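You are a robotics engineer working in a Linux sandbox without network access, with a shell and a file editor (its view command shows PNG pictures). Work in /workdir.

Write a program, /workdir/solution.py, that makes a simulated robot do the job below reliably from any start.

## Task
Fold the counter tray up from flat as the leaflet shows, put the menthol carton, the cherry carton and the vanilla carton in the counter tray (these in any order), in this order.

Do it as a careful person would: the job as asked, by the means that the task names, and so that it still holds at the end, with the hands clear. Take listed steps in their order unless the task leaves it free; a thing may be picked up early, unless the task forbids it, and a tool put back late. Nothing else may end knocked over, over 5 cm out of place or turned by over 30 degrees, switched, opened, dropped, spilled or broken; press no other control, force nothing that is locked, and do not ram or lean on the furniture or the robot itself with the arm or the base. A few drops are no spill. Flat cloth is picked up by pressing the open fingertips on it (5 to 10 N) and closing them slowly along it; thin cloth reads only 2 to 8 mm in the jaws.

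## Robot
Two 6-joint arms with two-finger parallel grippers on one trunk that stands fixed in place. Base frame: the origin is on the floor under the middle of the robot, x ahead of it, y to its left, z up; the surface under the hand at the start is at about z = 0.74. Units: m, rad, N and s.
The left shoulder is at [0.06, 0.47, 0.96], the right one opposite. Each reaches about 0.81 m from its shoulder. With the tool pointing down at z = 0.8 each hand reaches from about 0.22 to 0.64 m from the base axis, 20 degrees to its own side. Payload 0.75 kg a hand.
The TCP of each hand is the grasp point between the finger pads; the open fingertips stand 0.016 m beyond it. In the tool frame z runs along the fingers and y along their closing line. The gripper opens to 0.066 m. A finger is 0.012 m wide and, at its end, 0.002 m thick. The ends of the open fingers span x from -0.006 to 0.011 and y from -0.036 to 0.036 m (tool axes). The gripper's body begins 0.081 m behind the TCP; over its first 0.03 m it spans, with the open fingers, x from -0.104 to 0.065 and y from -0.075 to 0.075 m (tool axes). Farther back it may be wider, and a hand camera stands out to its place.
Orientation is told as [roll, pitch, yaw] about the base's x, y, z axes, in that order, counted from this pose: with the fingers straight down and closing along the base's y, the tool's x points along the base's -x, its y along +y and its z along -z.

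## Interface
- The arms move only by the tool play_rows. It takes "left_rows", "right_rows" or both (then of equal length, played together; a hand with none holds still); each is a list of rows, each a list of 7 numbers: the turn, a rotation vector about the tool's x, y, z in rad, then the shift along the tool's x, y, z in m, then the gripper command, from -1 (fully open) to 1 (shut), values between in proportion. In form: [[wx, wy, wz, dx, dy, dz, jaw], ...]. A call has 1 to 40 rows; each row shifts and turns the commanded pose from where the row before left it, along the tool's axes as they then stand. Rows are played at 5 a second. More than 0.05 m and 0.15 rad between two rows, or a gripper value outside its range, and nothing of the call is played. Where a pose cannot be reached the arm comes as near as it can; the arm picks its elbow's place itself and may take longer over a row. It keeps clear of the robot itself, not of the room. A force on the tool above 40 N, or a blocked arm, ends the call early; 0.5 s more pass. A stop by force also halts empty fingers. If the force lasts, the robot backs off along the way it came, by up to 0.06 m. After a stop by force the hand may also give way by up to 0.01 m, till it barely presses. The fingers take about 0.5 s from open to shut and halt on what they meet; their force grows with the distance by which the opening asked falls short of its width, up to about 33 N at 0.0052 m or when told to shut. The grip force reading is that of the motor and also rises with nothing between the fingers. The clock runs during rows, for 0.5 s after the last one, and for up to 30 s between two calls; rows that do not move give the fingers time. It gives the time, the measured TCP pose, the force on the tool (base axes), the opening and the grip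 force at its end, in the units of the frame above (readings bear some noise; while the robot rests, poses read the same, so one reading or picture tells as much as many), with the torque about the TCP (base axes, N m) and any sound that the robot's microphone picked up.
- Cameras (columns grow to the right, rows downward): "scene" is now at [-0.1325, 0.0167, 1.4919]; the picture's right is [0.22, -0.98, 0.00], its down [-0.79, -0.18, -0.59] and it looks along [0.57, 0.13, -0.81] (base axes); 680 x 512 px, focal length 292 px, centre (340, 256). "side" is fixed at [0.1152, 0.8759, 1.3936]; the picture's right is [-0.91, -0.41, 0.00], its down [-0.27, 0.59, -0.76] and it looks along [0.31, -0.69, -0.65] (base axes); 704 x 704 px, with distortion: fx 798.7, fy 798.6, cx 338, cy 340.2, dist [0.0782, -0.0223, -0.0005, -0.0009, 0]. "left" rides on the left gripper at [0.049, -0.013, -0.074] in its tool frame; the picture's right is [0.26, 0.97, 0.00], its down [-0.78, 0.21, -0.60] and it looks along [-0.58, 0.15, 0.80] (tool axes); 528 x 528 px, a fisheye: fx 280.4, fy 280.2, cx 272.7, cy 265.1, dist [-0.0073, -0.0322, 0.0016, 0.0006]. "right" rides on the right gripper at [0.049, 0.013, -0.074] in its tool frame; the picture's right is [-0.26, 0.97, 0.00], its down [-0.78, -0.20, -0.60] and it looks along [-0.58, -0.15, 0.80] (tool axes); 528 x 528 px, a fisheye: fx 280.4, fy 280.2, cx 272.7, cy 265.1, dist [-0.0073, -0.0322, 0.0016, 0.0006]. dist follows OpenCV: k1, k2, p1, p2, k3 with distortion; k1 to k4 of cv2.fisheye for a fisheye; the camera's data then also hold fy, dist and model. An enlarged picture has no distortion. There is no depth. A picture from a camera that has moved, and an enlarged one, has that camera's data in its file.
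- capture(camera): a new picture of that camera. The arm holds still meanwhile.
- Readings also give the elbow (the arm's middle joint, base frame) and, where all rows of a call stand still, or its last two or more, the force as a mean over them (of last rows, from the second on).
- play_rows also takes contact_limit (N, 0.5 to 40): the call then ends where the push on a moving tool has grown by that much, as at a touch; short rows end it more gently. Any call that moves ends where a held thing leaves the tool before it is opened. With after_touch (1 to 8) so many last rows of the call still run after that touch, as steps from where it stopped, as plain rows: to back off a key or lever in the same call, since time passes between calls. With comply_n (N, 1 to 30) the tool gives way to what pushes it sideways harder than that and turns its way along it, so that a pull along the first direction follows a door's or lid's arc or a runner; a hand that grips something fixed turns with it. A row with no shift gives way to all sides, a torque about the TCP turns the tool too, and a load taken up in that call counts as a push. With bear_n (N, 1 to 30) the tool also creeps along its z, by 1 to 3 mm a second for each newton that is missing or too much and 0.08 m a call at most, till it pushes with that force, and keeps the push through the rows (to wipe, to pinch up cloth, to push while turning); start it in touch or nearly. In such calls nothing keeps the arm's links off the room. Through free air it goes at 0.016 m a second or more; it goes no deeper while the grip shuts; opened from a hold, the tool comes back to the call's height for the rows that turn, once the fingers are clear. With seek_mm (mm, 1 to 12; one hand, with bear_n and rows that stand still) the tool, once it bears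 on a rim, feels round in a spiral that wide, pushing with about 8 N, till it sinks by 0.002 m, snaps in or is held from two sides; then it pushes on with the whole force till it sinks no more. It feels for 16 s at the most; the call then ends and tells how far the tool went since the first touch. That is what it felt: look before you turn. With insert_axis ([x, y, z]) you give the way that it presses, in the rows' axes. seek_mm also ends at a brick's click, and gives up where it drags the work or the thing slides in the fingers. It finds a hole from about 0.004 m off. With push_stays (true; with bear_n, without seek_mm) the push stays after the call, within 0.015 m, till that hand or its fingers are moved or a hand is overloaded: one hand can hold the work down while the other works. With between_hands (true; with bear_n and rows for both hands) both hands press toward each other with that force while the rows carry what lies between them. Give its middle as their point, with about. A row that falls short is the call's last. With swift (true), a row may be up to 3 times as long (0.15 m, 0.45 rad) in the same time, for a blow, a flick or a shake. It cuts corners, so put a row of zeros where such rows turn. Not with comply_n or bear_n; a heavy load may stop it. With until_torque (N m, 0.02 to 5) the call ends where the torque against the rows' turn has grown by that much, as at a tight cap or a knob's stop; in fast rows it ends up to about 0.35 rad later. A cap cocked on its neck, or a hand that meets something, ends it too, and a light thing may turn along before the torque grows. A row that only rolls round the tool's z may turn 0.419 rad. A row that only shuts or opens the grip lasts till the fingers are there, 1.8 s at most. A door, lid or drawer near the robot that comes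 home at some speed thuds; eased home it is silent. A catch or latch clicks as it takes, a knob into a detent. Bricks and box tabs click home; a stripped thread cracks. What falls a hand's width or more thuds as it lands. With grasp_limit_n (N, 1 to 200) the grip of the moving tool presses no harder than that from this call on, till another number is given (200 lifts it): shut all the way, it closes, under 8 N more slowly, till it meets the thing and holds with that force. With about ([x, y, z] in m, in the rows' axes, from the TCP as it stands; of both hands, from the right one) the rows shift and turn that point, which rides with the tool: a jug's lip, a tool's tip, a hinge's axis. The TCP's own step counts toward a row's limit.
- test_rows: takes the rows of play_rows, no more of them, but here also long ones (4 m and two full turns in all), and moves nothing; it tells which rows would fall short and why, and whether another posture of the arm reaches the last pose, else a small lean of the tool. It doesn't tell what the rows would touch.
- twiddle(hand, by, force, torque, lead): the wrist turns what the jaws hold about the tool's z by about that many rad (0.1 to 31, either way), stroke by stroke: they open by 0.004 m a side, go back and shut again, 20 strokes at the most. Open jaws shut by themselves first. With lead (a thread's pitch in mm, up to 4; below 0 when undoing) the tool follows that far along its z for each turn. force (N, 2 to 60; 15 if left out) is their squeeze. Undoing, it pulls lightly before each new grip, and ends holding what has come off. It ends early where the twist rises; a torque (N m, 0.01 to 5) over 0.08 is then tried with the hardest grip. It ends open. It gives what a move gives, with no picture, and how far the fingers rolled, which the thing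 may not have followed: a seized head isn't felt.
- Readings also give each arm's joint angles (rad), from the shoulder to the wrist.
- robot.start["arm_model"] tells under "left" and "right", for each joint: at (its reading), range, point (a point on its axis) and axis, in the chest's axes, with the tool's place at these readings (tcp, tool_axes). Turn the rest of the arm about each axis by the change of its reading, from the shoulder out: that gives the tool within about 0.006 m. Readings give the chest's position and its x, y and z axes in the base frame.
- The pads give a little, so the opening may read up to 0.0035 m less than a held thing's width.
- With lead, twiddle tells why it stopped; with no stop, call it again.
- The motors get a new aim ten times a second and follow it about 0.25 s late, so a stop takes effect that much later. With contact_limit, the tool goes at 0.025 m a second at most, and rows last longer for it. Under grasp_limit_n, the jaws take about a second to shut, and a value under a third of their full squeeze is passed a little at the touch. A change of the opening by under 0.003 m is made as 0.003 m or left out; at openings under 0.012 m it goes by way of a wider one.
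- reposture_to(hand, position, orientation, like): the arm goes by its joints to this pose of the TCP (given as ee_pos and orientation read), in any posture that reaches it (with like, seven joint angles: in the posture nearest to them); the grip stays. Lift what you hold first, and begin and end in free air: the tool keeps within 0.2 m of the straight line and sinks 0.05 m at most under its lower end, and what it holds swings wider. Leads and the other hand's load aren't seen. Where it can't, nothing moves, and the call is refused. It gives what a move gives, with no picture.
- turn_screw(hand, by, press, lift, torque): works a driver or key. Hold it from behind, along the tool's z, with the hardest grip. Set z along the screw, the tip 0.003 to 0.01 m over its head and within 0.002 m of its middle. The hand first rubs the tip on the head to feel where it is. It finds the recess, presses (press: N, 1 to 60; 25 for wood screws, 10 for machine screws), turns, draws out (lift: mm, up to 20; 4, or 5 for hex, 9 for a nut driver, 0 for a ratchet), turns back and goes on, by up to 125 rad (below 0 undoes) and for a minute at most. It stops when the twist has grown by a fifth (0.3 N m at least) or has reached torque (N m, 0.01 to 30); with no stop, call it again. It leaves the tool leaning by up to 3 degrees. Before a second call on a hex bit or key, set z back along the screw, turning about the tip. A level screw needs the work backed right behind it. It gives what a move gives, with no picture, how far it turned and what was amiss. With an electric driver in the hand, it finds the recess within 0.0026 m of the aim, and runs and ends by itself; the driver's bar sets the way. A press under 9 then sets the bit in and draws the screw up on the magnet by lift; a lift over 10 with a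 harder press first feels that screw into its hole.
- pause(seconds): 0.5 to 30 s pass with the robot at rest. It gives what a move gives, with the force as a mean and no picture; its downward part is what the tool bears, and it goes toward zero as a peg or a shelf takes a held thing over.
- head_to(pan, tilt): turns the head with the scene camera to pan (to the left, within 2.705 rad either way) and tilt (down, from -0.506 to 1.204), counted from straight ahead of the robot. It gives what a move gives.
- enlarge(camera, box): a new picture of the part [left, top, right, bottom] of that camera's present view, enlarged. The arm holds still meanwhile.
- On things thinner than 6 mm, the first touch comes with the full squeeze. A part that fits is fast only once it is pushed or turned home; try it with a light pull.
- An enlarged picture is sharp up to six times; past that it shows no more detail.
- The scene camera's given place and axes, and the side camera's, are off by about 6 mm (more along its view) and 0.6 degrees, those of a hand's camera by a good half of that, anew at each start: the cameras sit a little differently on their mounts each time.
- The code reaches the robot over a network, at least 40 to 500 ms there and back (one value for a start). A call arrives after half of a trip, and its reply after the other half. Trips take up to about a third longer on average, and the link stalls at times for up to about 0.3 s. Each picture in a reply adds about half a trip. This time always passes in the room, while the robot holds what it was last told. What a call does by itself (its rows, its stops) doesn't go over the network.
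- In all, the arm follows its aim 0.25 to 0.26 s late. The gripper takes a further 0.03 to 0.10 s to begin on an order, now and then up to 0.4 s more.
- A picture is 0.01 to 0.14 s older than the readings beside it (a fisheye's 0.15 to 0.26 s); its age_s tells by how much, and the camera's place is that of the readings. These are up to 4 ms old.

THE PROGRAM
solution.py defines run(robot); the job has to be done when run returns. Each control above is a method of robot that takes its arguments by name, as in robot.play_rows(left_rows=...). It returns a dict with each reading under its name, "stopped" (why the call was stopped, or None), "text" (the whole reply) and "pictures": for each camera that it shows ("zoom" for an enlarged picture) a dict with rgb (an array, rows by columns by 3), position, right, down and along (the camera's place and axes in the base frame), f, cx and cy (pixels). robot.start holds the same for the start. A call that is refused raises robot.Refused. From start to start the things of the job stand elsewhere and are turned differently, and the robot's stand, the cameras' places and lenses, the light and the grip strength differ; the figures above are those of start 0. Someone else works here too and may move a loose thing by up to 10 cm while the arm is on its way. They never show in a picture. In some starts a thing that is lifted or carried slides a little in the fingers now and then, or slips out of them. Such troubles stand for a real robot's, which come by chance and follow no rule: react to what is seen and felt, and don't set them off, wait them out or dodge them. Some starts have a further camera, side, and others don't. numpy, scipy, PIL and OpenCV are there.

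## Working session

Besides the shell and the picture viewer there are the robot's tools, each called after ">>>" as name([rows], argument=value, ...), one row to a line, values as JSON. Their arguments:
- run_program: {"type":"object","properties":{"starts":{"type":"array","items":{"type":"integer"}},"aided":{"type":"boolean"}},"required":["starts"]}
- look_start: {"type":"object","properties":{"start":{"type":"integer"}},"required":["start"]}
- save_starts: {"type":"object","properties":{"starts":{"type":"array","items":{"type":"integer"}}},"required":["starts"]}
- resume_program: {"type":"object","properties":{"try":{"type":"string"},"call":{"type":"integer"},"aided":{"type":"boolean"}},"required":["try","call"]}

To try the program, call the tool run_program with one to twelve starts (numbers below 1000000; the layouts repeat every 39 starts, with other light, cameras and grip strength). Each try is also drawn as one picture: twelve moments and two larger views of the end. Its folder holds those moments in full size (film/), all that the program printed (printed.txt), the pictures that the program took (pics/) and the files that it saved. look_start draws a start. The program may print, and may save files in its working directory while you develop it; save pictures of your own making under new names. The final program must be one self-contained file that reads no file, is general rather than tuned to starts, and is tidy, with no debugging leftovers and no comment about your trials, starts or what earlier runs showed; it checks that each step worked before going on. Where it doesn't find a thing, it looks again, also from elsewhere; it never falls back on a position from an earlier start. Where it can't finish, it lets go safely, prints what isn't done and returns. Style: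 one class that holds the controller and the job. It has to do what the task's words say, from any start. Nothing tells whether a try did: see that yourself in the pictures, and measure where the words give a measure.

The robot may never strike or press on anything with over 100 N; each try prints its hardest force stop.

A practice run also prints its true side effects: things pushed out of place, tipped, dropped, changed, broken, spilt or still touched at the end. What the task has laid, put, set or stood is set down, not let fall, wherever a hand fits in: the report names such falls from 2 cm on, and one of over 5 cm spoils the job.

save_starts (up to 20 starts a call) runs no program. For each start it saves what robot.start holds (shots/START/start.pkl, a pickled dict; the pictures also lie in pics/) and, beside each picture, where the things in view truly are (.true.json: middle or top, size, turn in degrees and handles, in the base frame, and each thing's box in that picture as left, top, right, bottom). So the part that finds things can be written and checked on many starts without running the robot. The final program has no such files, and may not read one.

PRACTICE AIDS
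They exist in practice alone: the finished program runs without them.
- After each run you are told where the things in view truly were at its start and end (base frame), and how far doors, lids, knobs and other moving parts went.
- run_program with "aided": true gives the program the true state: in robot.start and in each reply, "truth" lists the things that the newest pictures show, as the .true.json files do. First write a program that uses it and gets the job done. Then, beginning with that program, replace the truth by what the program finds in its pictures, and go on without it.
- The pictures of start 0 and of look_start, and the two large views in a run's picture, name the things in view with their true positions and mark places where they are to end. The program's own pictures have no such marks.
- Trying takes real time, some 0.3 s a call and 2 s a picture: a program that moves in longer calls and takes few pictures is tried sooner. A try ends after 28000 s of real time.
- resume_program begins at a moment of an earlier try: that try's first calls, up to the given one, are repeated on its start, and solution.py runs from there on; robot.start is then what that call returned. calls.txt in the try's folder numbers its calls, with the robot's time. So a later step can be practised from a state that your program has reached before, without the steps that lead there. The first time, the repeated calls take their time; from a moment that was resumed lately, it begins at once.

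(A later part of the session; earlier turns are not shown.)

```bash
cd /workdir; wc -l src/*.py
```

```text
  153 src/a_model.py
  299 src/b_vision.py
  120 src/c_arm.py
  225 src/d_control.py
  156 src/e_sense.py
  419 src/f_fold.py
  241 src/g_job.py
    2 src/h_main.py
 1615 total
```

```bash
cd /workdir; cat src/g_job.py src/h_main.py
```

```text
    # -- The cartons ----------------------------------------------------------------------------

    def in_the_way(self, pose):
        """Whether a carton at this pose would meet the tray on its way to the bench, or the hands at work there."""
        zones = [(at, size) for at in np.linspace(self.tray[:3], self.bench, 6) for size in ((0.24, 0.075), (0.18, 0.125))]
        zones += [(np.r_[at[:2], self.tray[2]], size) for at, size in zones]
        zones += [(self.bench, (0.275, 0.07)), (self.bench, (0.2, 0.15))]
        corners = carton_corners(pose)
        corners = np.vstack([corners, corners.mean(0)])
        return any((np.abs(local(at, corners)[:, :2]) < size).all(1).any() for at, size in zones)

    def spare_places(self, name):
        """Free places on the table for a carton, the nearest and handiest first."""
        pose = self.cartons[name]
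        others = [other for key, other in self.cartons.items() if key != name]
        places = [np.array([x, y, 0]) for x in np.arange(0.29, 0.56, 0.04) for y in np.arange(-0.51, 0.52, 0.03)]
        places.sort(key=lambda at: np.linalg.norm(at[:2] - pose[:2]) + 0.5 * abs(at[0] - 0.4))
        return (at for at in places
                if self.on_table(at, 0.06) and all(np.linalg.norm(at[:2] - other[:2]) > 0.11 for other in others)
                and not any(self.in_the_way(at + [dx, dy, 0]) for dx in (-0.02, 0.02) for dy in (-0.025, 0.025)))

    def grip_on(self, pose, grip, gap, height=0.):
        """The waypoint for a carton at this pose; grip is the hand's turn, pitch and roll against the carton."""
        half_turn, pitch, roll = grip
        axes = spin(Z, pose[2] + half_turn) @ spin(Y, pitch) @ spin(X, roll) @ DOWN
        return aim(lying(pose)[0] + Z * (height + GRIP_HEIGHT), axes, gap)

    def plan_move(self, name, places, height):
        """A hand, a grip and a place with which a carton can be taken and set down, or None."""
        pose = self.cartons[name]
        gap = 0.056 if self.slot_of(pose) is not None else OPEN
        rolls = (0,) if height else (0, 10, -10, 20, -20)
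        grips = sorted(itertools.product((0, 180), (0, 12, -12, 24, -24, 36, -36), rolls),
                       key=lambda grip: abs(grip[1]) + 2 * abs(grip[2]))

        def suits(side, at, grip, gap, height):
            return all(self.is_clear(side, self.grip_on(at, grip, gap, height + up), name) for up in (0, 0.045, 0.09))

        takes = [(side, grip) for grip in grips for side in sorted(SIGNS, key=lambda side: -side * pose[1])
                 if suits(side, pose, grip, gap, 0)][:12]
        for at, (side, grip) in itertools.product(places, takes):
            for turned in (0, 180):
                goal = at + [0, 0, turned - grip[0]]
                if suits(side, goal, grip, 0.052, height):
                    return side, grip, goal, gap
        return None

    def carry_path(self, side, name, end):
        """From where the hand holds a carton to a waypoint, as low as the tray and the other cartons allow."""
        path = swing(side, self.arms[side].aim, end)
        path = [point for a, b in zip([self.arms[side].aim] + path, path) for point in line(a, b, 0.02)]
        heights = []
        for point in path:
            near_tray = (np.abs(local(self.tray, point.tip)[:2]) < (0.2 if 'folded' in self.done else 0.31, 0.145)).all()
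            near_carton = any(np.linalg.norm(pose[:2] - point.tip[:2]) < 0.12 for key, pose in self.cartons.items() if key != name)
            heights.append(0.075 if near_tray and 'squared' in self.done else 0.062 if near_carton else 0.018)
        base = TABLE + GRIP_HEIGHT
        path = [varied(point, Z * (base + height - point.tip[2])) for point, height in zip(path, heights)]
        return line(self.arms[side].aim, path[0]) + [p for a, b in zip(path, path[1:]) for p in line(a, b, 0.025)]

    def move_carton(self, name, side, grip, goal, gap, height):
        """Take a carton, checking by the hand's camera that it is still there, and set it down gently at goal."""
        pose, arm = self.cartons[name], self.arms[side]
        floor = CARD if self.slot_of(pose) is not None else 0
        self.travel({side: self.grip_on(pose, grip, gap, 0.075)})
        self.anchor(side)
        seen = find_carton(*self.hand_view(side), table_grid(pose[:2], (0.16, 0.16), 0.001), name, lambda _: True)
        if seen is None or np.linalg.norm(seen[:2] - pose[:2]) > 0.025:
            raise RuntimeError(f'the {name} carton is not where it was')
        seen[2] = pose[2] + (seen[2] - pose[2] + 90) % 180 - 90
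        self.go(side, self.grip_on(seen, grip, gap, 0.04))
        self.go(side, self.grip_on(seen, grip, gap, floor), 0.012)
        self.play({side: [varied(arm.aim, gap=SHUT)] * 3}, grasp_limit_n=GRIP_FORCE)
        arm.grips = 'carton'
        self.check_hold(side, name)
        taken = self.here(side).tip[2] - arm.aim.tip[2]
        self.play({side: self.carry_path(side, name, self.grip_on(goal, grip, SHUT, height))}, free=True)
        self.check_hold(side, name)
        if height:
            before = self.tray
            self.follow_tray(within=0.03)
            goal = np.r_[self.at(*local(before, lying(goal)[0]))[:2], goal[2] + self.tray[2] - before[2]]
            self.go(side, self.grip_on(goal, grip, SHUT, 0.07))
        self.go(side, self.grip_on(goal, grip, SHUT, height + taken + 0.012), 0.012)
        self.go(side, self.grip_on(goal, grip, SHUT, height + taken - 0.002), 0.004, free=False)
        self.let_go(side)
        self.cartons[name] = goal

    def check_hold(self, side, name):
        if not CARTON[1] - 0.007 < self.arms[side].gap < CARTON[1] + 0.008:
            raise RuntimeError(f'the {name} carton is not held well')

    def let_go(self, side):
        arm = self.arms[side]
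        self.play({side: [varied(arm.aim, gap=min(arm.gap + 0.008, OPEN), force=0 * Z)] * 3}, grasp_limit_n=200)
        arm.grips = None
        self.lift([side], 0.07)

    def slot_of(self, pose):
        """Which third of the folded tray a carton stands in, or None if it is not in the tray."""
        if 'folded' not in self.done:
            return None
        u, v, _ = local(self.tray, lying(pose)[0])
        return int(np.clip(round(u / SLOT_PITCH), -1, 1)) if abs(u) < 0.1 and abs(v) < 0.05 else None

    def slot_poses(self, slots):
        """Places for a carton in these thirds of the tray: their middles, then a little to either side."""
        return [np.r_[self.at(slot * SLOT_PITCH + shift, 0, 0)[:2], self.tray[2] - 90]
                for slot in slots for shift in ((0, 0.002, -0.002, 0.004, -0.004) if slot == 0 else (0, -0.002 * slot))]

    def misfit(self, name):
        """How far the corners of a carton in the tray stand out of their place along the tray."""
        pose = self.cartons[name]
        return np.abs(local(self.tray, carton_corners(pose))[:, 0] - self.slot_of(pose) * SLOT_PITCH).max() - CARTON[1] / 2

    def put_aside(self, name):
        move = self.plan_move(name, itertools.islice(self.spare_places(name), 30), 0)
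        if move is None:
            raise RuntimeError(f'the {name} carton cannot be moved')
        self.move_carton(name, *move, 0)

    def put_in(self, name):
        """Put a carton into a free third of the tray, or else make the move that prepares for that."""
        taken = {self.slot_of(pose): key for key, pose in self.cartons.items() if key != name}
        free = [slot for slot in sorted((1, 0, -1), key=lambda slot: -slot * self.cartons[name][1]) if slot not in taken]
        taken.pop(None, None)
        moves = [(name, free)] + [(key, [slot]) for slot, key in taken.items() if self.misfit(key) > 0.005]
        for key, slots in moves + [(key, free) for slot, key in taken.items() if slot == 0]:
            move = self.plan_move(key, self.slot_poses(slots), CARD)
            if move is not None:
                return self.move_carton(key, *move, CARD)
        return self.move_tray() if self.off_bench() and self.tries[self.put_in, name] % 2 else self.put_aside(name)

    def seek_carton(self, name):
        """Look for a carton that the head does not see with the hands' cameras, from above."""
        for side, y in itertools.product(SIGNS, (0.12, 0.4)):
            self.travel({side: aim(np.array([0.33, side * y, TABLE + 0.25]), spin(Y, 15) @ DOWN, OPEN)})
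            pose = find_carton(*self.hand_view(side), table_grid((0.5, side * y), (0.3, 0.3), 0.002), name, lambda _: True)
            self.park()
            if pose is not None:
                self.cartons[name] = pose
                return self.put_in(name) if self.slot_of(pose) is None else self.done.add(('found', name))
        raise RuntimeError(f'the {name} carton was not found')

    # -- The job --------------------------------------------------------------------------------

    def is_rolled(self, su):
        return self.angle('outer', su) > 80 and self.angle('top', su) + self.angle('inner', su) > 150

    def folding_step(self):
        """The leaflet's next step for the tray as it is now: long walls, ears, then each end."""
        if self.angle('wall', 1) < 12:
            return (self.crack,) if self.angle('wall', -1) < 4 else (self.raise_near_wall,)
        for sv in (-1, 1):
            if self.angle('wall', sv) < 45:
                return self.scoop_wall, sv
        for sv in (-1, 1):
            if self.angle('wall', sv) > 88:
                self.done.add(('creased', sv))
            if ('creased', sv) not in self.done:
                return self.crease_wall, sv
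        for su, sv in itertools.product(SIGNS, SIGNS):
            if self.angle('outer', su) < 15 and self.angle('ear', su, sv) < 75:
                return self.fold_ear, su, sv
        for su in SIGNS:
            if self.is_rolled(su):
                if ('seated', su) not in self.done:
                    return self.seat_end if ('pushed', su) in self.done else self.roll_end, su
                continue
            self.done.discard(('seated', su))
            if self.angle('outer', su) < 15:
                return self.raise_end, su
            for sv in SIGNS:
                if abs(self.angle('wall', sv) - UPRIGHT) > 2 and self.tries[self.set_wall, sv] < 3:
                    return self.set_wall, sv
            return self.roll_end, su
        return None

    def next_step(self):
        """What to do next, as a method and its arguments, or None when the job is done."""
        if 'rough' not in self.done:
            return self.calibrate, 'rough', 4
        if self.bench is None:
            self.bench = self.choose_bench()
        if all(self.is_rolled(su) and ('seated', su) in self.done for su in SIGNS):
            self.done.add('folded')
            self.tray[3:], self.loose = 90, set()
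        if 'folded' not in self.done:
            for name, pose in self.cartons.items():
                if name not in self.unseen and self.in_the_way(pose):
                    return self.put_aside, name
            if self.off_bench():
                return self.move_tray,
            if 'squared' not in self.done:
                return self.calibrate, 'squared', len(VIEWS)
            return self.folding_step()
        for name in CARTON_COLOURS:
            if name in self.unseen and ('found', name) not in self.done:
                return self.seek_carton, name
            if self.slot_of(self.cartons[name]) is None:
                return self.put_in, name
        return None

    def recover(self):
        """Set down or let go of what the hands hold, and raise them."""
        for side, arm in self.arms.items():
            if arm.grips == 'carton' and arm.gap > 0.03:
                with suppress(RuntimeError):
                    self.go(side, varied(arm.aim, Z * (TABLE + CARD + GRIP_HEIGHT - arm.aim.tip[2])), 0.008, free=False)
            if arm.grips:
                with suppress(RuntimeError):
                    self.let_go(side)
        for side, arm in self.arms.items():
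            if arm.aim.tip[2] < TABLE + 0.09:
                with suppress(RuntimeError):
                    self.lift([side])

    def attempt(self, step, *arguments):
        """Try a step, and tell whether it went through."""
        try:
            step(*arguments)
        except RuntimeError as trouble:
            print(f'{step.__name__}: {trouble}')
            self.recover()
            return False
        return True

    def run(self):
        """Look and take the next step, till nothing is left to do or one step has been tried too often."""
        self.wake()
        while any(self.attempt(self.survey) for _ in range(4)):
            step = self.next_step()
            if step is None:
                return
            self.tries[step] += 1
            if self.tries[step] > MOST_TRIES:
                break
            self.attempt(*step)
        missing = [f'putting in the {name} carton' for name in CARTON_COLOURS
                   if name not in self.cartons or self.slot_of(self.cartons[name]) is None]
        print('Not done:', ', '.join(['folding the tray'] * ('folded' not in self.done) + missing))
def run(robot):
    TrayJob(robot).run()
```

```bash
cd /workdir; cat src/f_fold.py
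```

```text
    # -- Bringing the tray to where both hands can work on it -----------------------------------

    def choose_bench(self):
        """The x, y, yaw for the tray that keeps it on the table, off the stand and within reach."""
        def cost(pose):
            origin, axes = lying(pose)
            far = origin + np.array([(u, -0.115, 0) for u in np.linspace(-0.165, 0.165, 12)]) @ axes.T
            near = origin + np.array([(u, 0.115, 0) for u in (-0.06, 0.06)]) @ axes.T
            floor = origin + np.array([(u, FLOOR_V, 0) for u in (-FLOOR_U, FLOOR_U)]) @ axes.T
            gap = self.stand_gap(far).min()
            return (abs(pose[0] - 0.39) + abs(pose[1]) / 2 + abs(pose[2] - 90) / 1000
                    + 2 * max(0.05 - gap, 0) + 20 * max(0.02 - gap, 0) + 4 * max(0.265 - near[:, 0].min(), 0)
                    + sum(0.02 for corner in floor for margin in (0, 0.01, 0.02) if not self.on_table(corner, margin)))

        poses = itertools.product(np.arange(0.35, 0.431, 0.005), np.arange(-0.06, 0.061, 0.02), range(74, 107, 4))
        return np.array(min(poses, key=cost))

    def off_bench(self):
        """Whether the tray lies too far from its place; the fine calibration needs it closer than the folding."""
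        slack = np.array([0.012, 0.03, 7] if 'squared' in self.done else [0.006, 0.015, 3])
        return (np.abs(self.tray[:3] - self.bench) > slack).any()

    def drag_points(self, side, poses, spots):
        """For each of these spots on the tray at which the hand can follow it along poses: its waypoints."""
        found = {}
        for spot in spots:
            for lean, yaw in itertools.product((10, 20, 30), (-90, 0, 90)):
                tips = [origin + axes @ [*spot, CARD] for origin, axes in map(lying, poses)]
                toward = unit(np.cross(Z, shoulder(side) - tips[len(tips) // 2]))
                axes = spin(toward, lean) @ spin(-side * Z, yaw) @ DOWN
                path = [aim(tip, axes, TOGETHER) for tip in tips]
                if all(self.is_clear(side, point) for point in path) and reachable(side, varied(path[0], 0.09 * Z)):
                    found[spot, lean, yaw] = path
        return found

    def move_tray(self):
        """Bring the tray to the bench by a raised wall if a hand can take one, else under the fingertips."""
        for sv, side in itertools.product(SIGNS, sorted(SIGNS, key=lambda side: -side * self.tray[1])):
            point = self.astride(side, sv, gap=0.045)
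            if (self.angle('wall', sv) > 55 and not 15 < self.angle('outer', side) < 80
                    and all(self.is_clear(side, varied(point, z * Z)) for z in (0, 0.07))
                    and reachable(side, carried(point, self.tray, self.bench))):
                return self.pull_tray(side, sv)
        return self.drag_tray()

    def pull_tray(self, side, sv):
        self.grip_wall(side, sv)
        poses = np.linspace(self.tray[:3], self.bench, 12)
        self.play({side: [carried(self.astride(side, sv), self.tray, pose) for pose in poses]})
        self.tray[:3] = self.bench
        self.release_wall(side, sv)

    def drag_tray(self):
        """Slide the tray along under the fingertips: with both hands it turns too, with one it only shifts."""
        poses = np.linspace(self.tray[:3], self.bench, 5)
        flat = max(self.angle('wall', sv) for sv in SIGNS) < 30
        spots = [(0.142, 0), (0.142, -0.04), (0.085, 0), (0.085, -0.04), (0.085, 0.04), (0.03, -0.04)] if flat else [(0.06, 0)]
        paths = None
        if abs(self.bench[2] - self.tray[2]) > 2:
            left, right = (self.drag_points(side, poses, [(side * u, v) for u, v in spots]) for side in SIGNS)
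            pairs = sorted(itertools.product(left, right), key=lambda pair: pair[1][0][0] - pair[0][0][0])
            paths = next(({1: left[a], -1: right[b]} for a, b in pairs
                          if min(map(apart, left[a], right[b])) > 0.045), None)
        poses[:, 2] = self.tray[2]
        for share, side in itertools.product((1, 0.5), sorted(SIGNS, key=lambda side: -side * self.tray[1])):
            if paths is None:
                singles = self.drag_points(side, poses[0] + share * (poses - poses[0]),
                                           [(0, 0)] + [(s * u, v) for u, v in spots for s in (side, -side)])
                paths = next(({side: path} for path in singles.values()), None)
        if paths is None:
            raise RuntimeError('the tray is out of reach')
        self.travel({side: varied(path[0], 0.07 * Z) for side, path in paths.items()})
        self.follow_tray()
        self.press({side: path[0] for side, path in paths.items()}, 14)
        slides = {}
        count = 2 + int(max(np.linalg.norm(path[-1].tip - path[0].tip) for path in paths.values()) / 0.012)
        for side, path in paths.items():
            hold, shifts = self.arms[side].aim, np.array([point.tip - path[0].tip for point in path])
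            shifts = np.array([np.interp(np.linspace(0, 4, count + 1), range(5), column) for column in shifts.T]).T
            slides[side] = [varied(hold, shift, force=hold.force + 3 * unit(shift - last + 1e-9 * Z))
                            for last, shift in zip(shifts, shifts[1:])] + [varied(hold, shifts[-1])]
        self.play(slides)
        self.lift(paths)

    # -- Folding --------------------------------------------------------------------------------

    def tool(self, out, tilt, nose, lean=0):
        """Tool axes that close along out and turn the nose to nose; the wrist leans to out by tilt, to nose by lean."""
        across = out * cosd(tilt) - Z * sind(tilt)
        along = -(out * sind(tilt) + Z * cosd(tilt))
        across *= -np.sign(np.cross(across, along) @ nose)
        along = along * cosd(lean) - nose * sind(lean)
        return np.c_[np.cross(across, along), across, along]

    def least_lean(self, side, path_for, least=0):
        """The smallest lean to the hand's own side with which it reaches all of path_for(lean)."""
        for lean in range(least, 41, 5):
            if all(reachable(side, point) for point in path_for(lean)):
                return lean
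        raise RuntimeError('the tray is out of reach')

    def hold_down(self, side, u, v, axes, force, others=None):
        """Pin the card to the table with shut fingers, while the other hand may go to wait at a waypoint."""
        self.travel({side: aim(self.at(u, v, 0.075), axes, TOGETHER), **(others or {})})
        self.follow_tray()
        self.press({side: aim(self.at(u, v, CARD), axes, TOGETHER)}, force)
        if abs(v) < FLOOR_V or self.angle('wall', -1) < 3:
            self.follow_tray()
        return self.braced(side)

    def pin_far_wall(self, side, u, others=None):
        def point(lean, z=0.):
            return aim(self.at(u, -0.078, z), self.tool(self.way(0, 1), -5, self.way(-side, 0), -lean), TOGETHER)

        lean = self.least_lean(side, lambda lean: [point(lean), point(lean, 0.1)], 10)
        return self.hold_down(side, u, -0.078, point(lean).axes, 21, others)

    def near_edge(self, side, pivot, angle, beyond=0., push=0., rise=0., tilt=10, depth=0., lean=0):
        """A waypoint for the outer finger's pad on the blank's near edge, as that swings up about the far crease."""
        out, up = (self.way(0, cosd(a), sind(a)) for a in (angle, angle + 90))
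        axes = self.tool(self.way(0, 1), tilt, self.way(-side, 0), -lean)
        tip = pivot + out * (2 * FLOOR_V + WALL + beyond) + axes[:, 2] * depth - self.way(0, 0.096 * depth)
        return aim(tip, axes, 0.04, self.way(0, 1), rise * up - push * (out + self.way(0.11 * side, 0)))

    def crack(self):
        """Start the far crease: pin the far wall, and lift the near edge by the friction of a finger pushed on it."""
        side, other, u = -1, 1, -0.06
        self.loose.add(('wall', -1))

        def beside(z):
            return varied(self.near_edge(side, self.at(u, -FLOOR_V, 0), 0, 0.005), z * Z)

        brace = self.pin_far_wall(other, 0.01, {side: beside(0.075)})
        self.go(side, beside(0.008), 0.012)
        self.go(side, beside(-0.002), 0.004, free=False)
        arm = self.arms[side]
        arm.goal = arm.q
        pivot = self.at(u, -FLOOR_V, self.here(side, finger=self.way(0, 1)).tip[2] - TABLE + 0.0003)
        outward, gap = self.way(-0.11, 1), arm.gap

        def play(points, shares):
            self.play({side: points, other: [brace(-outward * push * share) for share in shares]})

        def edge(*numbers):
            return self.near_edge(side, pivot, *numbers)

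        push = 9
        play([edge(0, 0.003, 0, -1), edge(0, 0, 0, -2), edge(0, -0.001, push / 2, -2), edge(0, -0.002, push, -3)],
             (0, 0, 0.25, 0.5))
        # The finger gives a little under the push, which tells that the push has arrived.
        while arm.gap - gap < 0.0015 and push < 12:
            push += 1.5
            play([edge(0, -0.002, push, -3)], [0.5])
        play([edge(a, -0.002, push, min(2.5, 0.2 * a)) for a in (0, 0, *ramp(0, 32, 2))]
             + [edge(a, -0.002, push) for a in ramp(32, 10, 2.5)], [0.5])
        play([edge(10), edge(10, 0.005), edge(10, 0.01)], (0.25, 0))
        self.lift(SIGNS)

    def raise_near_wall(self):
        """Pin the far wall so that the rest tips up, get a finger under the near wall, grip that and fold it over."""
        side, other, u = -1, 1, -0.06
        start = np.clip(self.angle('wall', -1) - 3, 3, 17)
        self.loose.add(('wall', 1))

        def edge(*numbers):
            return self.near_edge(side, self.at(u, -FLOOR_V, 0.002), *numbers)

        def forked(floor, wall, lean, force=0., gap=SHUT):
            tip = self.at(u, -FLOOR_V, 0.003) + sum(length * self.way(0, cosd(a), sind(a))
                                                    for length, a in ((2 * FLOOR_V, floor), (0.017, wall)))
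            axes = self.tool(self.way(0, 1), 90 - wall, self.way(-side, 0), -lean)
            return aim(tip + self.way(0, 0.0015) * (gap > 0), axes, gap, self.way(0, 1), -force * Z)

        def lifting(angle):
            push = np.interp(angle, [start, start + 3, 30, 40], [0, 4, 4, 0])
            tilt, depth, leaning = (np.interp(angle, [start, max(start + 3, 17), 45], values)
                                    for values in ((20, 20, 40), (0.01, 0.012, 0.037), (0, 0, lean)))
            return edge(angle, -0.0005 * push, push, 2.5, tilt, depth, leaning)

        lean = self.least_lean(side, lambda lean: [forked(0, 133, lean), forked(0, 75, lean), forked(45, 50, lean)])
        self.pin_far_wall(other, 0.01, {side: varied(edge(0, 0.008, 0, 0, 12), 0.11 * Z)})
        self.go(side, edge(start, 0.008, 0, 0, 14, 0.01))
        self.play({side: [edge(start, 0.004, 0, 0, 20, 0.01), edge(start, 0, 0, 0, 20, 0.01)]
                   + [lifting(a) for a in ramp(start, 45, 2.5)]})
        self.play({side: [forked(45, 47, lean, 0, gap) for gap in (0.03, 0.02, 0.012, 0.005, SHUT, SHUT, SHUT)]})
        self.arms[side].grips = 'card'
        self.play({side: [forked(a, a + 2, lean) for a in (*ramp(45, 55, 2.5), *ramp(55, 35, 5))]})
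        self.lift([other], 0.04)
        self.go(other, varied(self.arms[other].aim, self.way(0.19 * other, 0, 0.14)), 0.03)
        corners = [(35, 37), (20, 55), (0, 75), (0, 95), (0, 115), (0, 133)]
        self.play({side: [forked(floor, wall, lean, np.interp(wall, [50, 130], [2, 9]))
                          for a, b in zip(corners, corners[1:]) for floor, wall in np.linspace(a, b, 6)[1:]]})
        let_go = varied(forked(0, 70, lean), gap=0.024)
        self.play({side: [forked(0, wall, lean, 2) for wall in ramp(133, 70, 6)] + [let_go] * 2})
        self.arms[side].grips = None
        self.go(side, varied(let_go, 0.06 * self.way(0, cosd(70), sind(70))))

    def work_wall(self, sv, hold_v, first):
        """Pin the floor with one hand and bring the other to first(side, axes), outside a long wall."""
        side = 1 if self.tray[1] > -0.01 else -1
        axes = {s: self.tool(self.way(0, 1), 0, self.way(s, 0), 25) for s in SIGNS}
        self.hold_down(-side, -0.032 * side, sv * hold_v, axes[-side], 22)
        point = first(side, axes[side])
        self.travel({side: varied(point, self.way(0.03 * side, 0, 0.07))})
        self.go(side, point)
        return side, axes[side]

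    def on_wall(self, side, sv, angle, radius):
        """A point on the outside of a long wall at this fold, and the direction that folds it further."""
        along, inward = (self.way(0, sv * cosd(a), sind(a)) for a in (angle, angle + 90))
        return self.at(0.028 * side, sv * FLOOR_V, CARD / 2) + along * radius - inward * CARD / 2, inward

    def scoop_wall(self, sv):
        """Swing a long wall that has been started up past upright, on the pad of one open finger."""
        start = np.clip(self.angle('wall', sv) - 4, 8, 17)

        def point(side, axes, angle, share=1., clear=0.):
            edge, inward = self.on_wall(side, sv, angle, np.interp(angle, [80, 95], [WALL, 0.044]) + clear)
            depth = np.interp(angle, [8, 20, 80, 95], [0.002, 0.01, 0.012, 0])
            force = 6 * inward + self.way(0, -sv) * np.interp(angle, [20, 70], [6, 0])
            return aim(edge - depth * Z, axes, np.interp(angle, [30, 70], [0.06, 0.03]), self.way(0, sv), force * share)

        side, axes = self.work_wall(sv, 0.02, lambda side, axes: point(side, axes, start, 0, 0.008))
        brace = self.braced(-side)
        path = [point(side, axes, start, share) for share in (0, 0.5, 1)] + [point(side, axes, a) for a in ramp(start, 104, 6)]
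        path += [point(side, axes, a, 0, 0.003) for a in ramp(104, 45, 10)]
        self.play({side: path, -side: [brace(0.5 * p.force * [1, 1, 0]) for p in path]})
        self.lift(SIGNS)

    def crease_wall(self, sv):
        """Press a long wall far over a few times, so that it springs back no farther than upright."""
        def point(side, axes, angle, force=0., radius=0.045):
            tip, inward = self.on_wall(side, sv, angle, radius)
            return aim(tip - inward * CARD / 2, axes, TOGETHER, force=inward * min(force, 7) - Z * max(force - 7, 0))

        self.loose.update(('ear', su, sv) for su in SIGNS)
        wall = self.angle('wall', sv)
        start, rounds = min(wall - 20, 55), self.tries[self.crease_wall, sv]
        side, axes = self.work_wall(sv, -0.02, lambda side, axes: point(side, axes, start, 0, 0.048))
        for cycle in range(3 if wall < 80 else 1):
            force = min(16 + 3 * (cycle + rounds), 28)
            self.play({side: [point(side, axes, a, np.interp(a, [65, 125, 135, 146], [0, 7, 7, force]), 0.045 + 0.003 * (a > 135))
                              for a in (*ramp(start, 130, 10), *ramp(130, 146, 4), 146, 146, 146, 146)]})
            self.play({side: [point(side, axes, a) for a in (146, 135, 125, 110, 100, 90, 80, 70, 60)]})
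        self.go(side, varied(self.arms[side].aim, self.way(0.04 * side, 0, 0.06)))
        self.lift([-side])

    def fold_ear(self, su, sv):
        """Sweep an ear round into the tray and pinch it against its wall, which the other hand props outward."""
        side, out = su, self.way(0, sv)

        def propping(tilt):
            return self.tool(out, tilt, self.way(-side, 0), 18)

        self.hold_down(-side, -0.012 * su, sv * 0.03, propping(0), 18)
        hold = self.arms[-side].aim
        props = [aim(hold.tip, propping(tilt), TOGETHER, force=hold.force) for tilt in (0, 4, 8, 11)]
        self.play({-side: props[1:]})
        self.follow_tray()
        axes = self.tool(self.way(0, sv), 0, self.way(su, 0), 12)

        def inner_finger(u, v, gap):
            return aim(self.at(su * u, sv * v, 0.027), axes, gap, -out)

        def sweeping(angle):
            v = FLOOR_V + 0.006 - 0.036 * sind(angle)
            return inner_finger(EAR_U + 0.036 * cosd(angle), v, np.clip(0.092 - v, 0.01, 0.056))

        def pinching(gap):
            return inner_finger(0.095, 0.067 - gap, gap)

        start = np.clip(self.angle('ear', su, sv) - 35, -85, 20)
        self.travel({side: varied(sweeping(start), 0.06 * Z)})
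        self.go(side, sweeping(start))
        self.play({side: [sweeping(a) for a in ramp(start, 120, 15)]})
        self.play({side: [pinching(gap) for gap in (0.045, 0.036, 0.03, 0.021, 0.012, 0.012, 0.012)]})
        self.play({side: [pinching(0.03), pinching(0.036)] + [sweeping(a) for a in (120, 105, 90, 75, 60, 45)]})
        self.lift([side], 0.06)
        self.play({-side: props[::-2]})
        self.lift([-side])

    def astride(self, side, sv, fold=None, force=0., tilt=0., gap=SHUT):
        """A waypoint for fingers astride a long wall, at a fold of that wall and a tilt of the tray."""
        fold = min(self.angle('wall', sv), 86) if fold is None else fold
        reach = self.way(0, sv * (2 * FLOOR_V + 0.0185 * cosd(fold)), CARD / 2 + 0.0185 * sind(fold))
        tip = self.at(0.03 * side, -sv * FLOOR_V, 0) + spin(self.way(sv, 0), tilt) @ reach
        return aim(tip, self.tool(self.way(0, sv), 90 - fold - tilt, self.way(-side, 0), -20), gap, force=-force * Z)

    def grip_wall(self, side, sv):
        self.travel({side: varied(self.astride(side, sv, gap=0.045), self.way(0, 0.006 * sv, 0.06))})
        self.follow_tray()
        self.go(side, varied(self.astride(side, sv, gap=0.045), 0.002 * Z))
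        self.play({side: [self.astride(side, sv, gap=gap) for gap in (0.035, 0.025, 0.015, 0.005, SHUT, SHUT, SHUT)]})
        self.arms[side].grips = 'card'

    def release_wall(self, side, sv):
        fold = UPRIGHT + 1 + self.wall_bias[sv]
        self.play({side: [self.astride(side, sv, fold - short, 5) for short in (4, 2, 0, 0)]
                   + [self.astride(side, sv, fold, 2, 0, gap) for gap in (0.004, 0.01, 0.02, 0.03, 0.045)]})
        self.arms[side].grips = None
        self.lift([side])

    def set_wall(self, sv):
        """Stand a long wall just short of upright, where its ears fit under the top of the end wall."""
        if ('set', sv) in self.done:
            self.wall_bias[sv] = np.clip(self.wall_bias[sv] + UPRIGHT - self.angle('wall', sv), -4, 6)
        side = -1 if self.angle('outer', -1) < 15 else 1
        self.grip_wall(side, sv)
        self.release_wall(side, sv)
        self.done.add(('set', sv))

    def raise_end(self, su):
        """Tilt the tray by its near wall, get a finger under an end flap and swing that up."""
        side, out = su, self.way(su, 0)
        self.loose.update((name, su) for name in ('outer', 'top', 'inner'))
        self.grip_wall(-side, 1)
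        self.follow_tray()

        def finger(tip, tilt=28, force=0 * Z):
            return aim(tip, self.tool(out, tilt, self.way(0, -1)), 0.04, out, force)

        def swinging(angle):
            along, up = (self.way(su * cosd(a), 0, sind(a)) for a in (angle, angle + 90))
            crease = self.at(su * (FLOOR_U + CARD / 2), np.interp(angle, [10, 50], [0.015, 0]), 0)
            return finger(crease + along * np.interp(angle, [3, 12, 40, 70], [0.1, 0.097, 0.089, 0.08]),
                          np.interp(angle, [12, 45, 90], [28, 38, 8]), 1.5 * up)

        self.play({-side: [self.astride(-side, 1, 86, 0, tilt) for tilt in (0, 4, 8, 12, 15)]})
        self.travel({side: finger(self.at(su * 0.24, 0.015, 0.07))})
        self.go(side, finger(self.at(su * 0.24, 0.015, 0.006)))
        self.go(side, finger(self.at(su * 0.219, 0.015, 0.006)), 0.01)
        self.play({side: [swinging(a) for a in (4, 5, 6, 7, 8, 8)],
                   -side: [self.astride(-side, 1, 86, force, tilt)
                           for force, tilt in ((0, 12), (0, 8), (0, 4), (2, 0), (8, 0), (13, 0))]})
        self.play({side: [swinging(a) for a in (*ramp(8, 92, 6), *ramp(92, 30, 9))]})
        self.go(side, varied(self.arms[side].aim, 0.07 * unit(out + Z), force=0 * Z))
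        self.release_wall(-side, 1)

    def on_flap(self, su, outer, bend, radius):
        """A point on the outside of an end flap's inner wall, and the direction that folds it further."""
        def along(angle):
            return self.way(su * cosd(angle), 0, sind(angle))

        crease = self.at(su * FLOOR_U, 0, CARD / 2) + OUTER * along(outer) + TOP * along(outer + rolled(bend)[0])
        return crease + radius * along(outer + bend) - CARD / 2 * along(outer + bend + 90), along(outer + bend + 90)

    def flap_finger(self, su, tip, tilt, force=0 * Z):
        out = self.way(su, 0)
        return aim(tip + 0.001 * out, self.tool(out, tilt, self.way(0, -1)), 0.06, -out, force)

    def roll_end(self, su):
        """Pin the floor, roll an end flap over the ears from wherever it stands, and push its inner wall home."""
        side, out = su, self.way(su, 0)
        outer, bend = self.angle('outer', su), max(self.angle('top', su) + self.angle('inner', su) - 8, 0)

        def rolling(outer, bend):
            tip, inward = self.on_flap(su, outer, bend, np.interp(bend, [90, 150], [0.033, 0.045]))
            return self.flap_finger(su, tip, np.interp(bend, [0, 90, 120, 150], [35, 30, 15, 5]), 3 * inward * (outer == 90))

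        def cradling(outer, radius, tilt, gap=OPEN):
            tip = self.at(su * (FLOOR_U + 0.001 + radius * cosd(outer)), 0, radius * sind(outer))
            return aim(tip, self.tool(out, tilt, self.way(0, -1)), gap, out)

        self.hold_down(-side, -0.015 * su, 0, self.tool(self.way(0, 1), 0, -out, 22), 21)
        if outer > 80 and bend > 142:
            path, bend = [varied(rolling(90, 158), force=0 * Z)], 158
        elif bend > 65:
            # A flap that has sprung back is hooked: the outer finger raises it till the inner one can bear on it.
            path = [cradling(a, np.interp(a, [50, 90], [0.04, 0.046]), 38) for a in np.linspace(outer - 6, 90, 8)]
            path += [cradling(90, 0.046, 38, gap) for gap in (OPEN, 0.055, 0.045, 0.045)]
            path += [cradling(90, np.interp(tilt, [3, 38], [0.034, 0.046]), tilt, 0.045) for tilt in ramp(38, 3, 6)]
            bend = 120
        else:
            path = [varied(rolling(outer - 4, bend), 0.01 * out)] + [rolling(a, bend) for a in ramp(outer - 6, 90, 8)]
        self.travel({side: varied(path[0], -0.07 * path[0].axes[:, 2])})
        self.go(side, path[0])
        self.play({side: path + [rolling(90, b) for b in (*ramp(bend, max(bend, 120), 10), *ramp(max(bend, 120), 158, 6.5))]})
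        self.push_home(su)
        self.lift(SIGNS)
        self.done.add(('pushed', su))

    def push_home(self, su):
        """Push an inner wall upright. The finger's friction lifts the tabs over the floor, then draws them down."""
        side, out, brace = su, self.way(su, 0), self.braced(-su)
        start = self.on_flap(su, 90, 158, 0.045)[0]
        for most, upward in ((16, 0.5), (19, 0.3), (22, 0.2), (22, 0.4)):
            steps = np.repeat(np.arange(1, 7), 3)
            pushes = np.minimum(most * (0.19 + 0.22 * steps), most)
            self.play({side: [self.flap_finger(su, start + 0.0022 * k * (out + upward * Z), np.interp(k, [1, 6], [5, 2]),
                                               push * (out + upward * Z)) for k, push in zip(steps, pushes)],
                       -side: [brace(0.65 * push * out) for push in pushes]})
            home = self.here(side, finger=-out)
            reached = su * local(self.tray, home.tip)[0]
            if reached > 0.1045:
                break
            self.play({side: [self.flap_finger(su, start + k * (home.tip - start), 5) for k in (0.7, 0.4, 0.1, 0, 0)],
                       -side: [brace()]})
        if not 0.1045 < reached < 0.116:
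            self.go(side, self.flap_finger(su, start, 5))
            raise RuntimeError('the inner wall has not gone home')
        self.arms[side].goal = self.arms[side].q
        pushes = (14, 12, 10, 10, 8, 6, 4, 2, 0)
        self.play({side: [varied(home, -Z * min(0.0008 * k, 0.004), force=push * (out - Z * min(0.25 * k, 0.5)))
                          for k, push in enumerate(pushes)]
                   + [varied(home, -back * out - 0.004 * Z) for back in (0.002, 0.005, 0.01)],
                   -side: [brace(0.65 * push * out) for push in pushes]})

    def seat_end(self, su):
        """Press on the top of a rolled end till its tabs click into the floor."""
        side, axes = su, self.tool(self.way(0, 1), 0, self.way(su, 0))
        self.travel({side: aim(self.at(su * 0.11, 0, 0.11), axes, 0.02)})
        self.follow_tray()
        self.press({side: aim(self.at(su * 0.11, 0, 0.058), axes, 0.02)}, 22)
        self.lift([side], 0.05)
        self.done.discard(('pushed', su))
        if 'click' in self.heard or self.tries[self.seat_end, su] > 3:
            self.done.add(('seated', su))
            self.heard = ''
```

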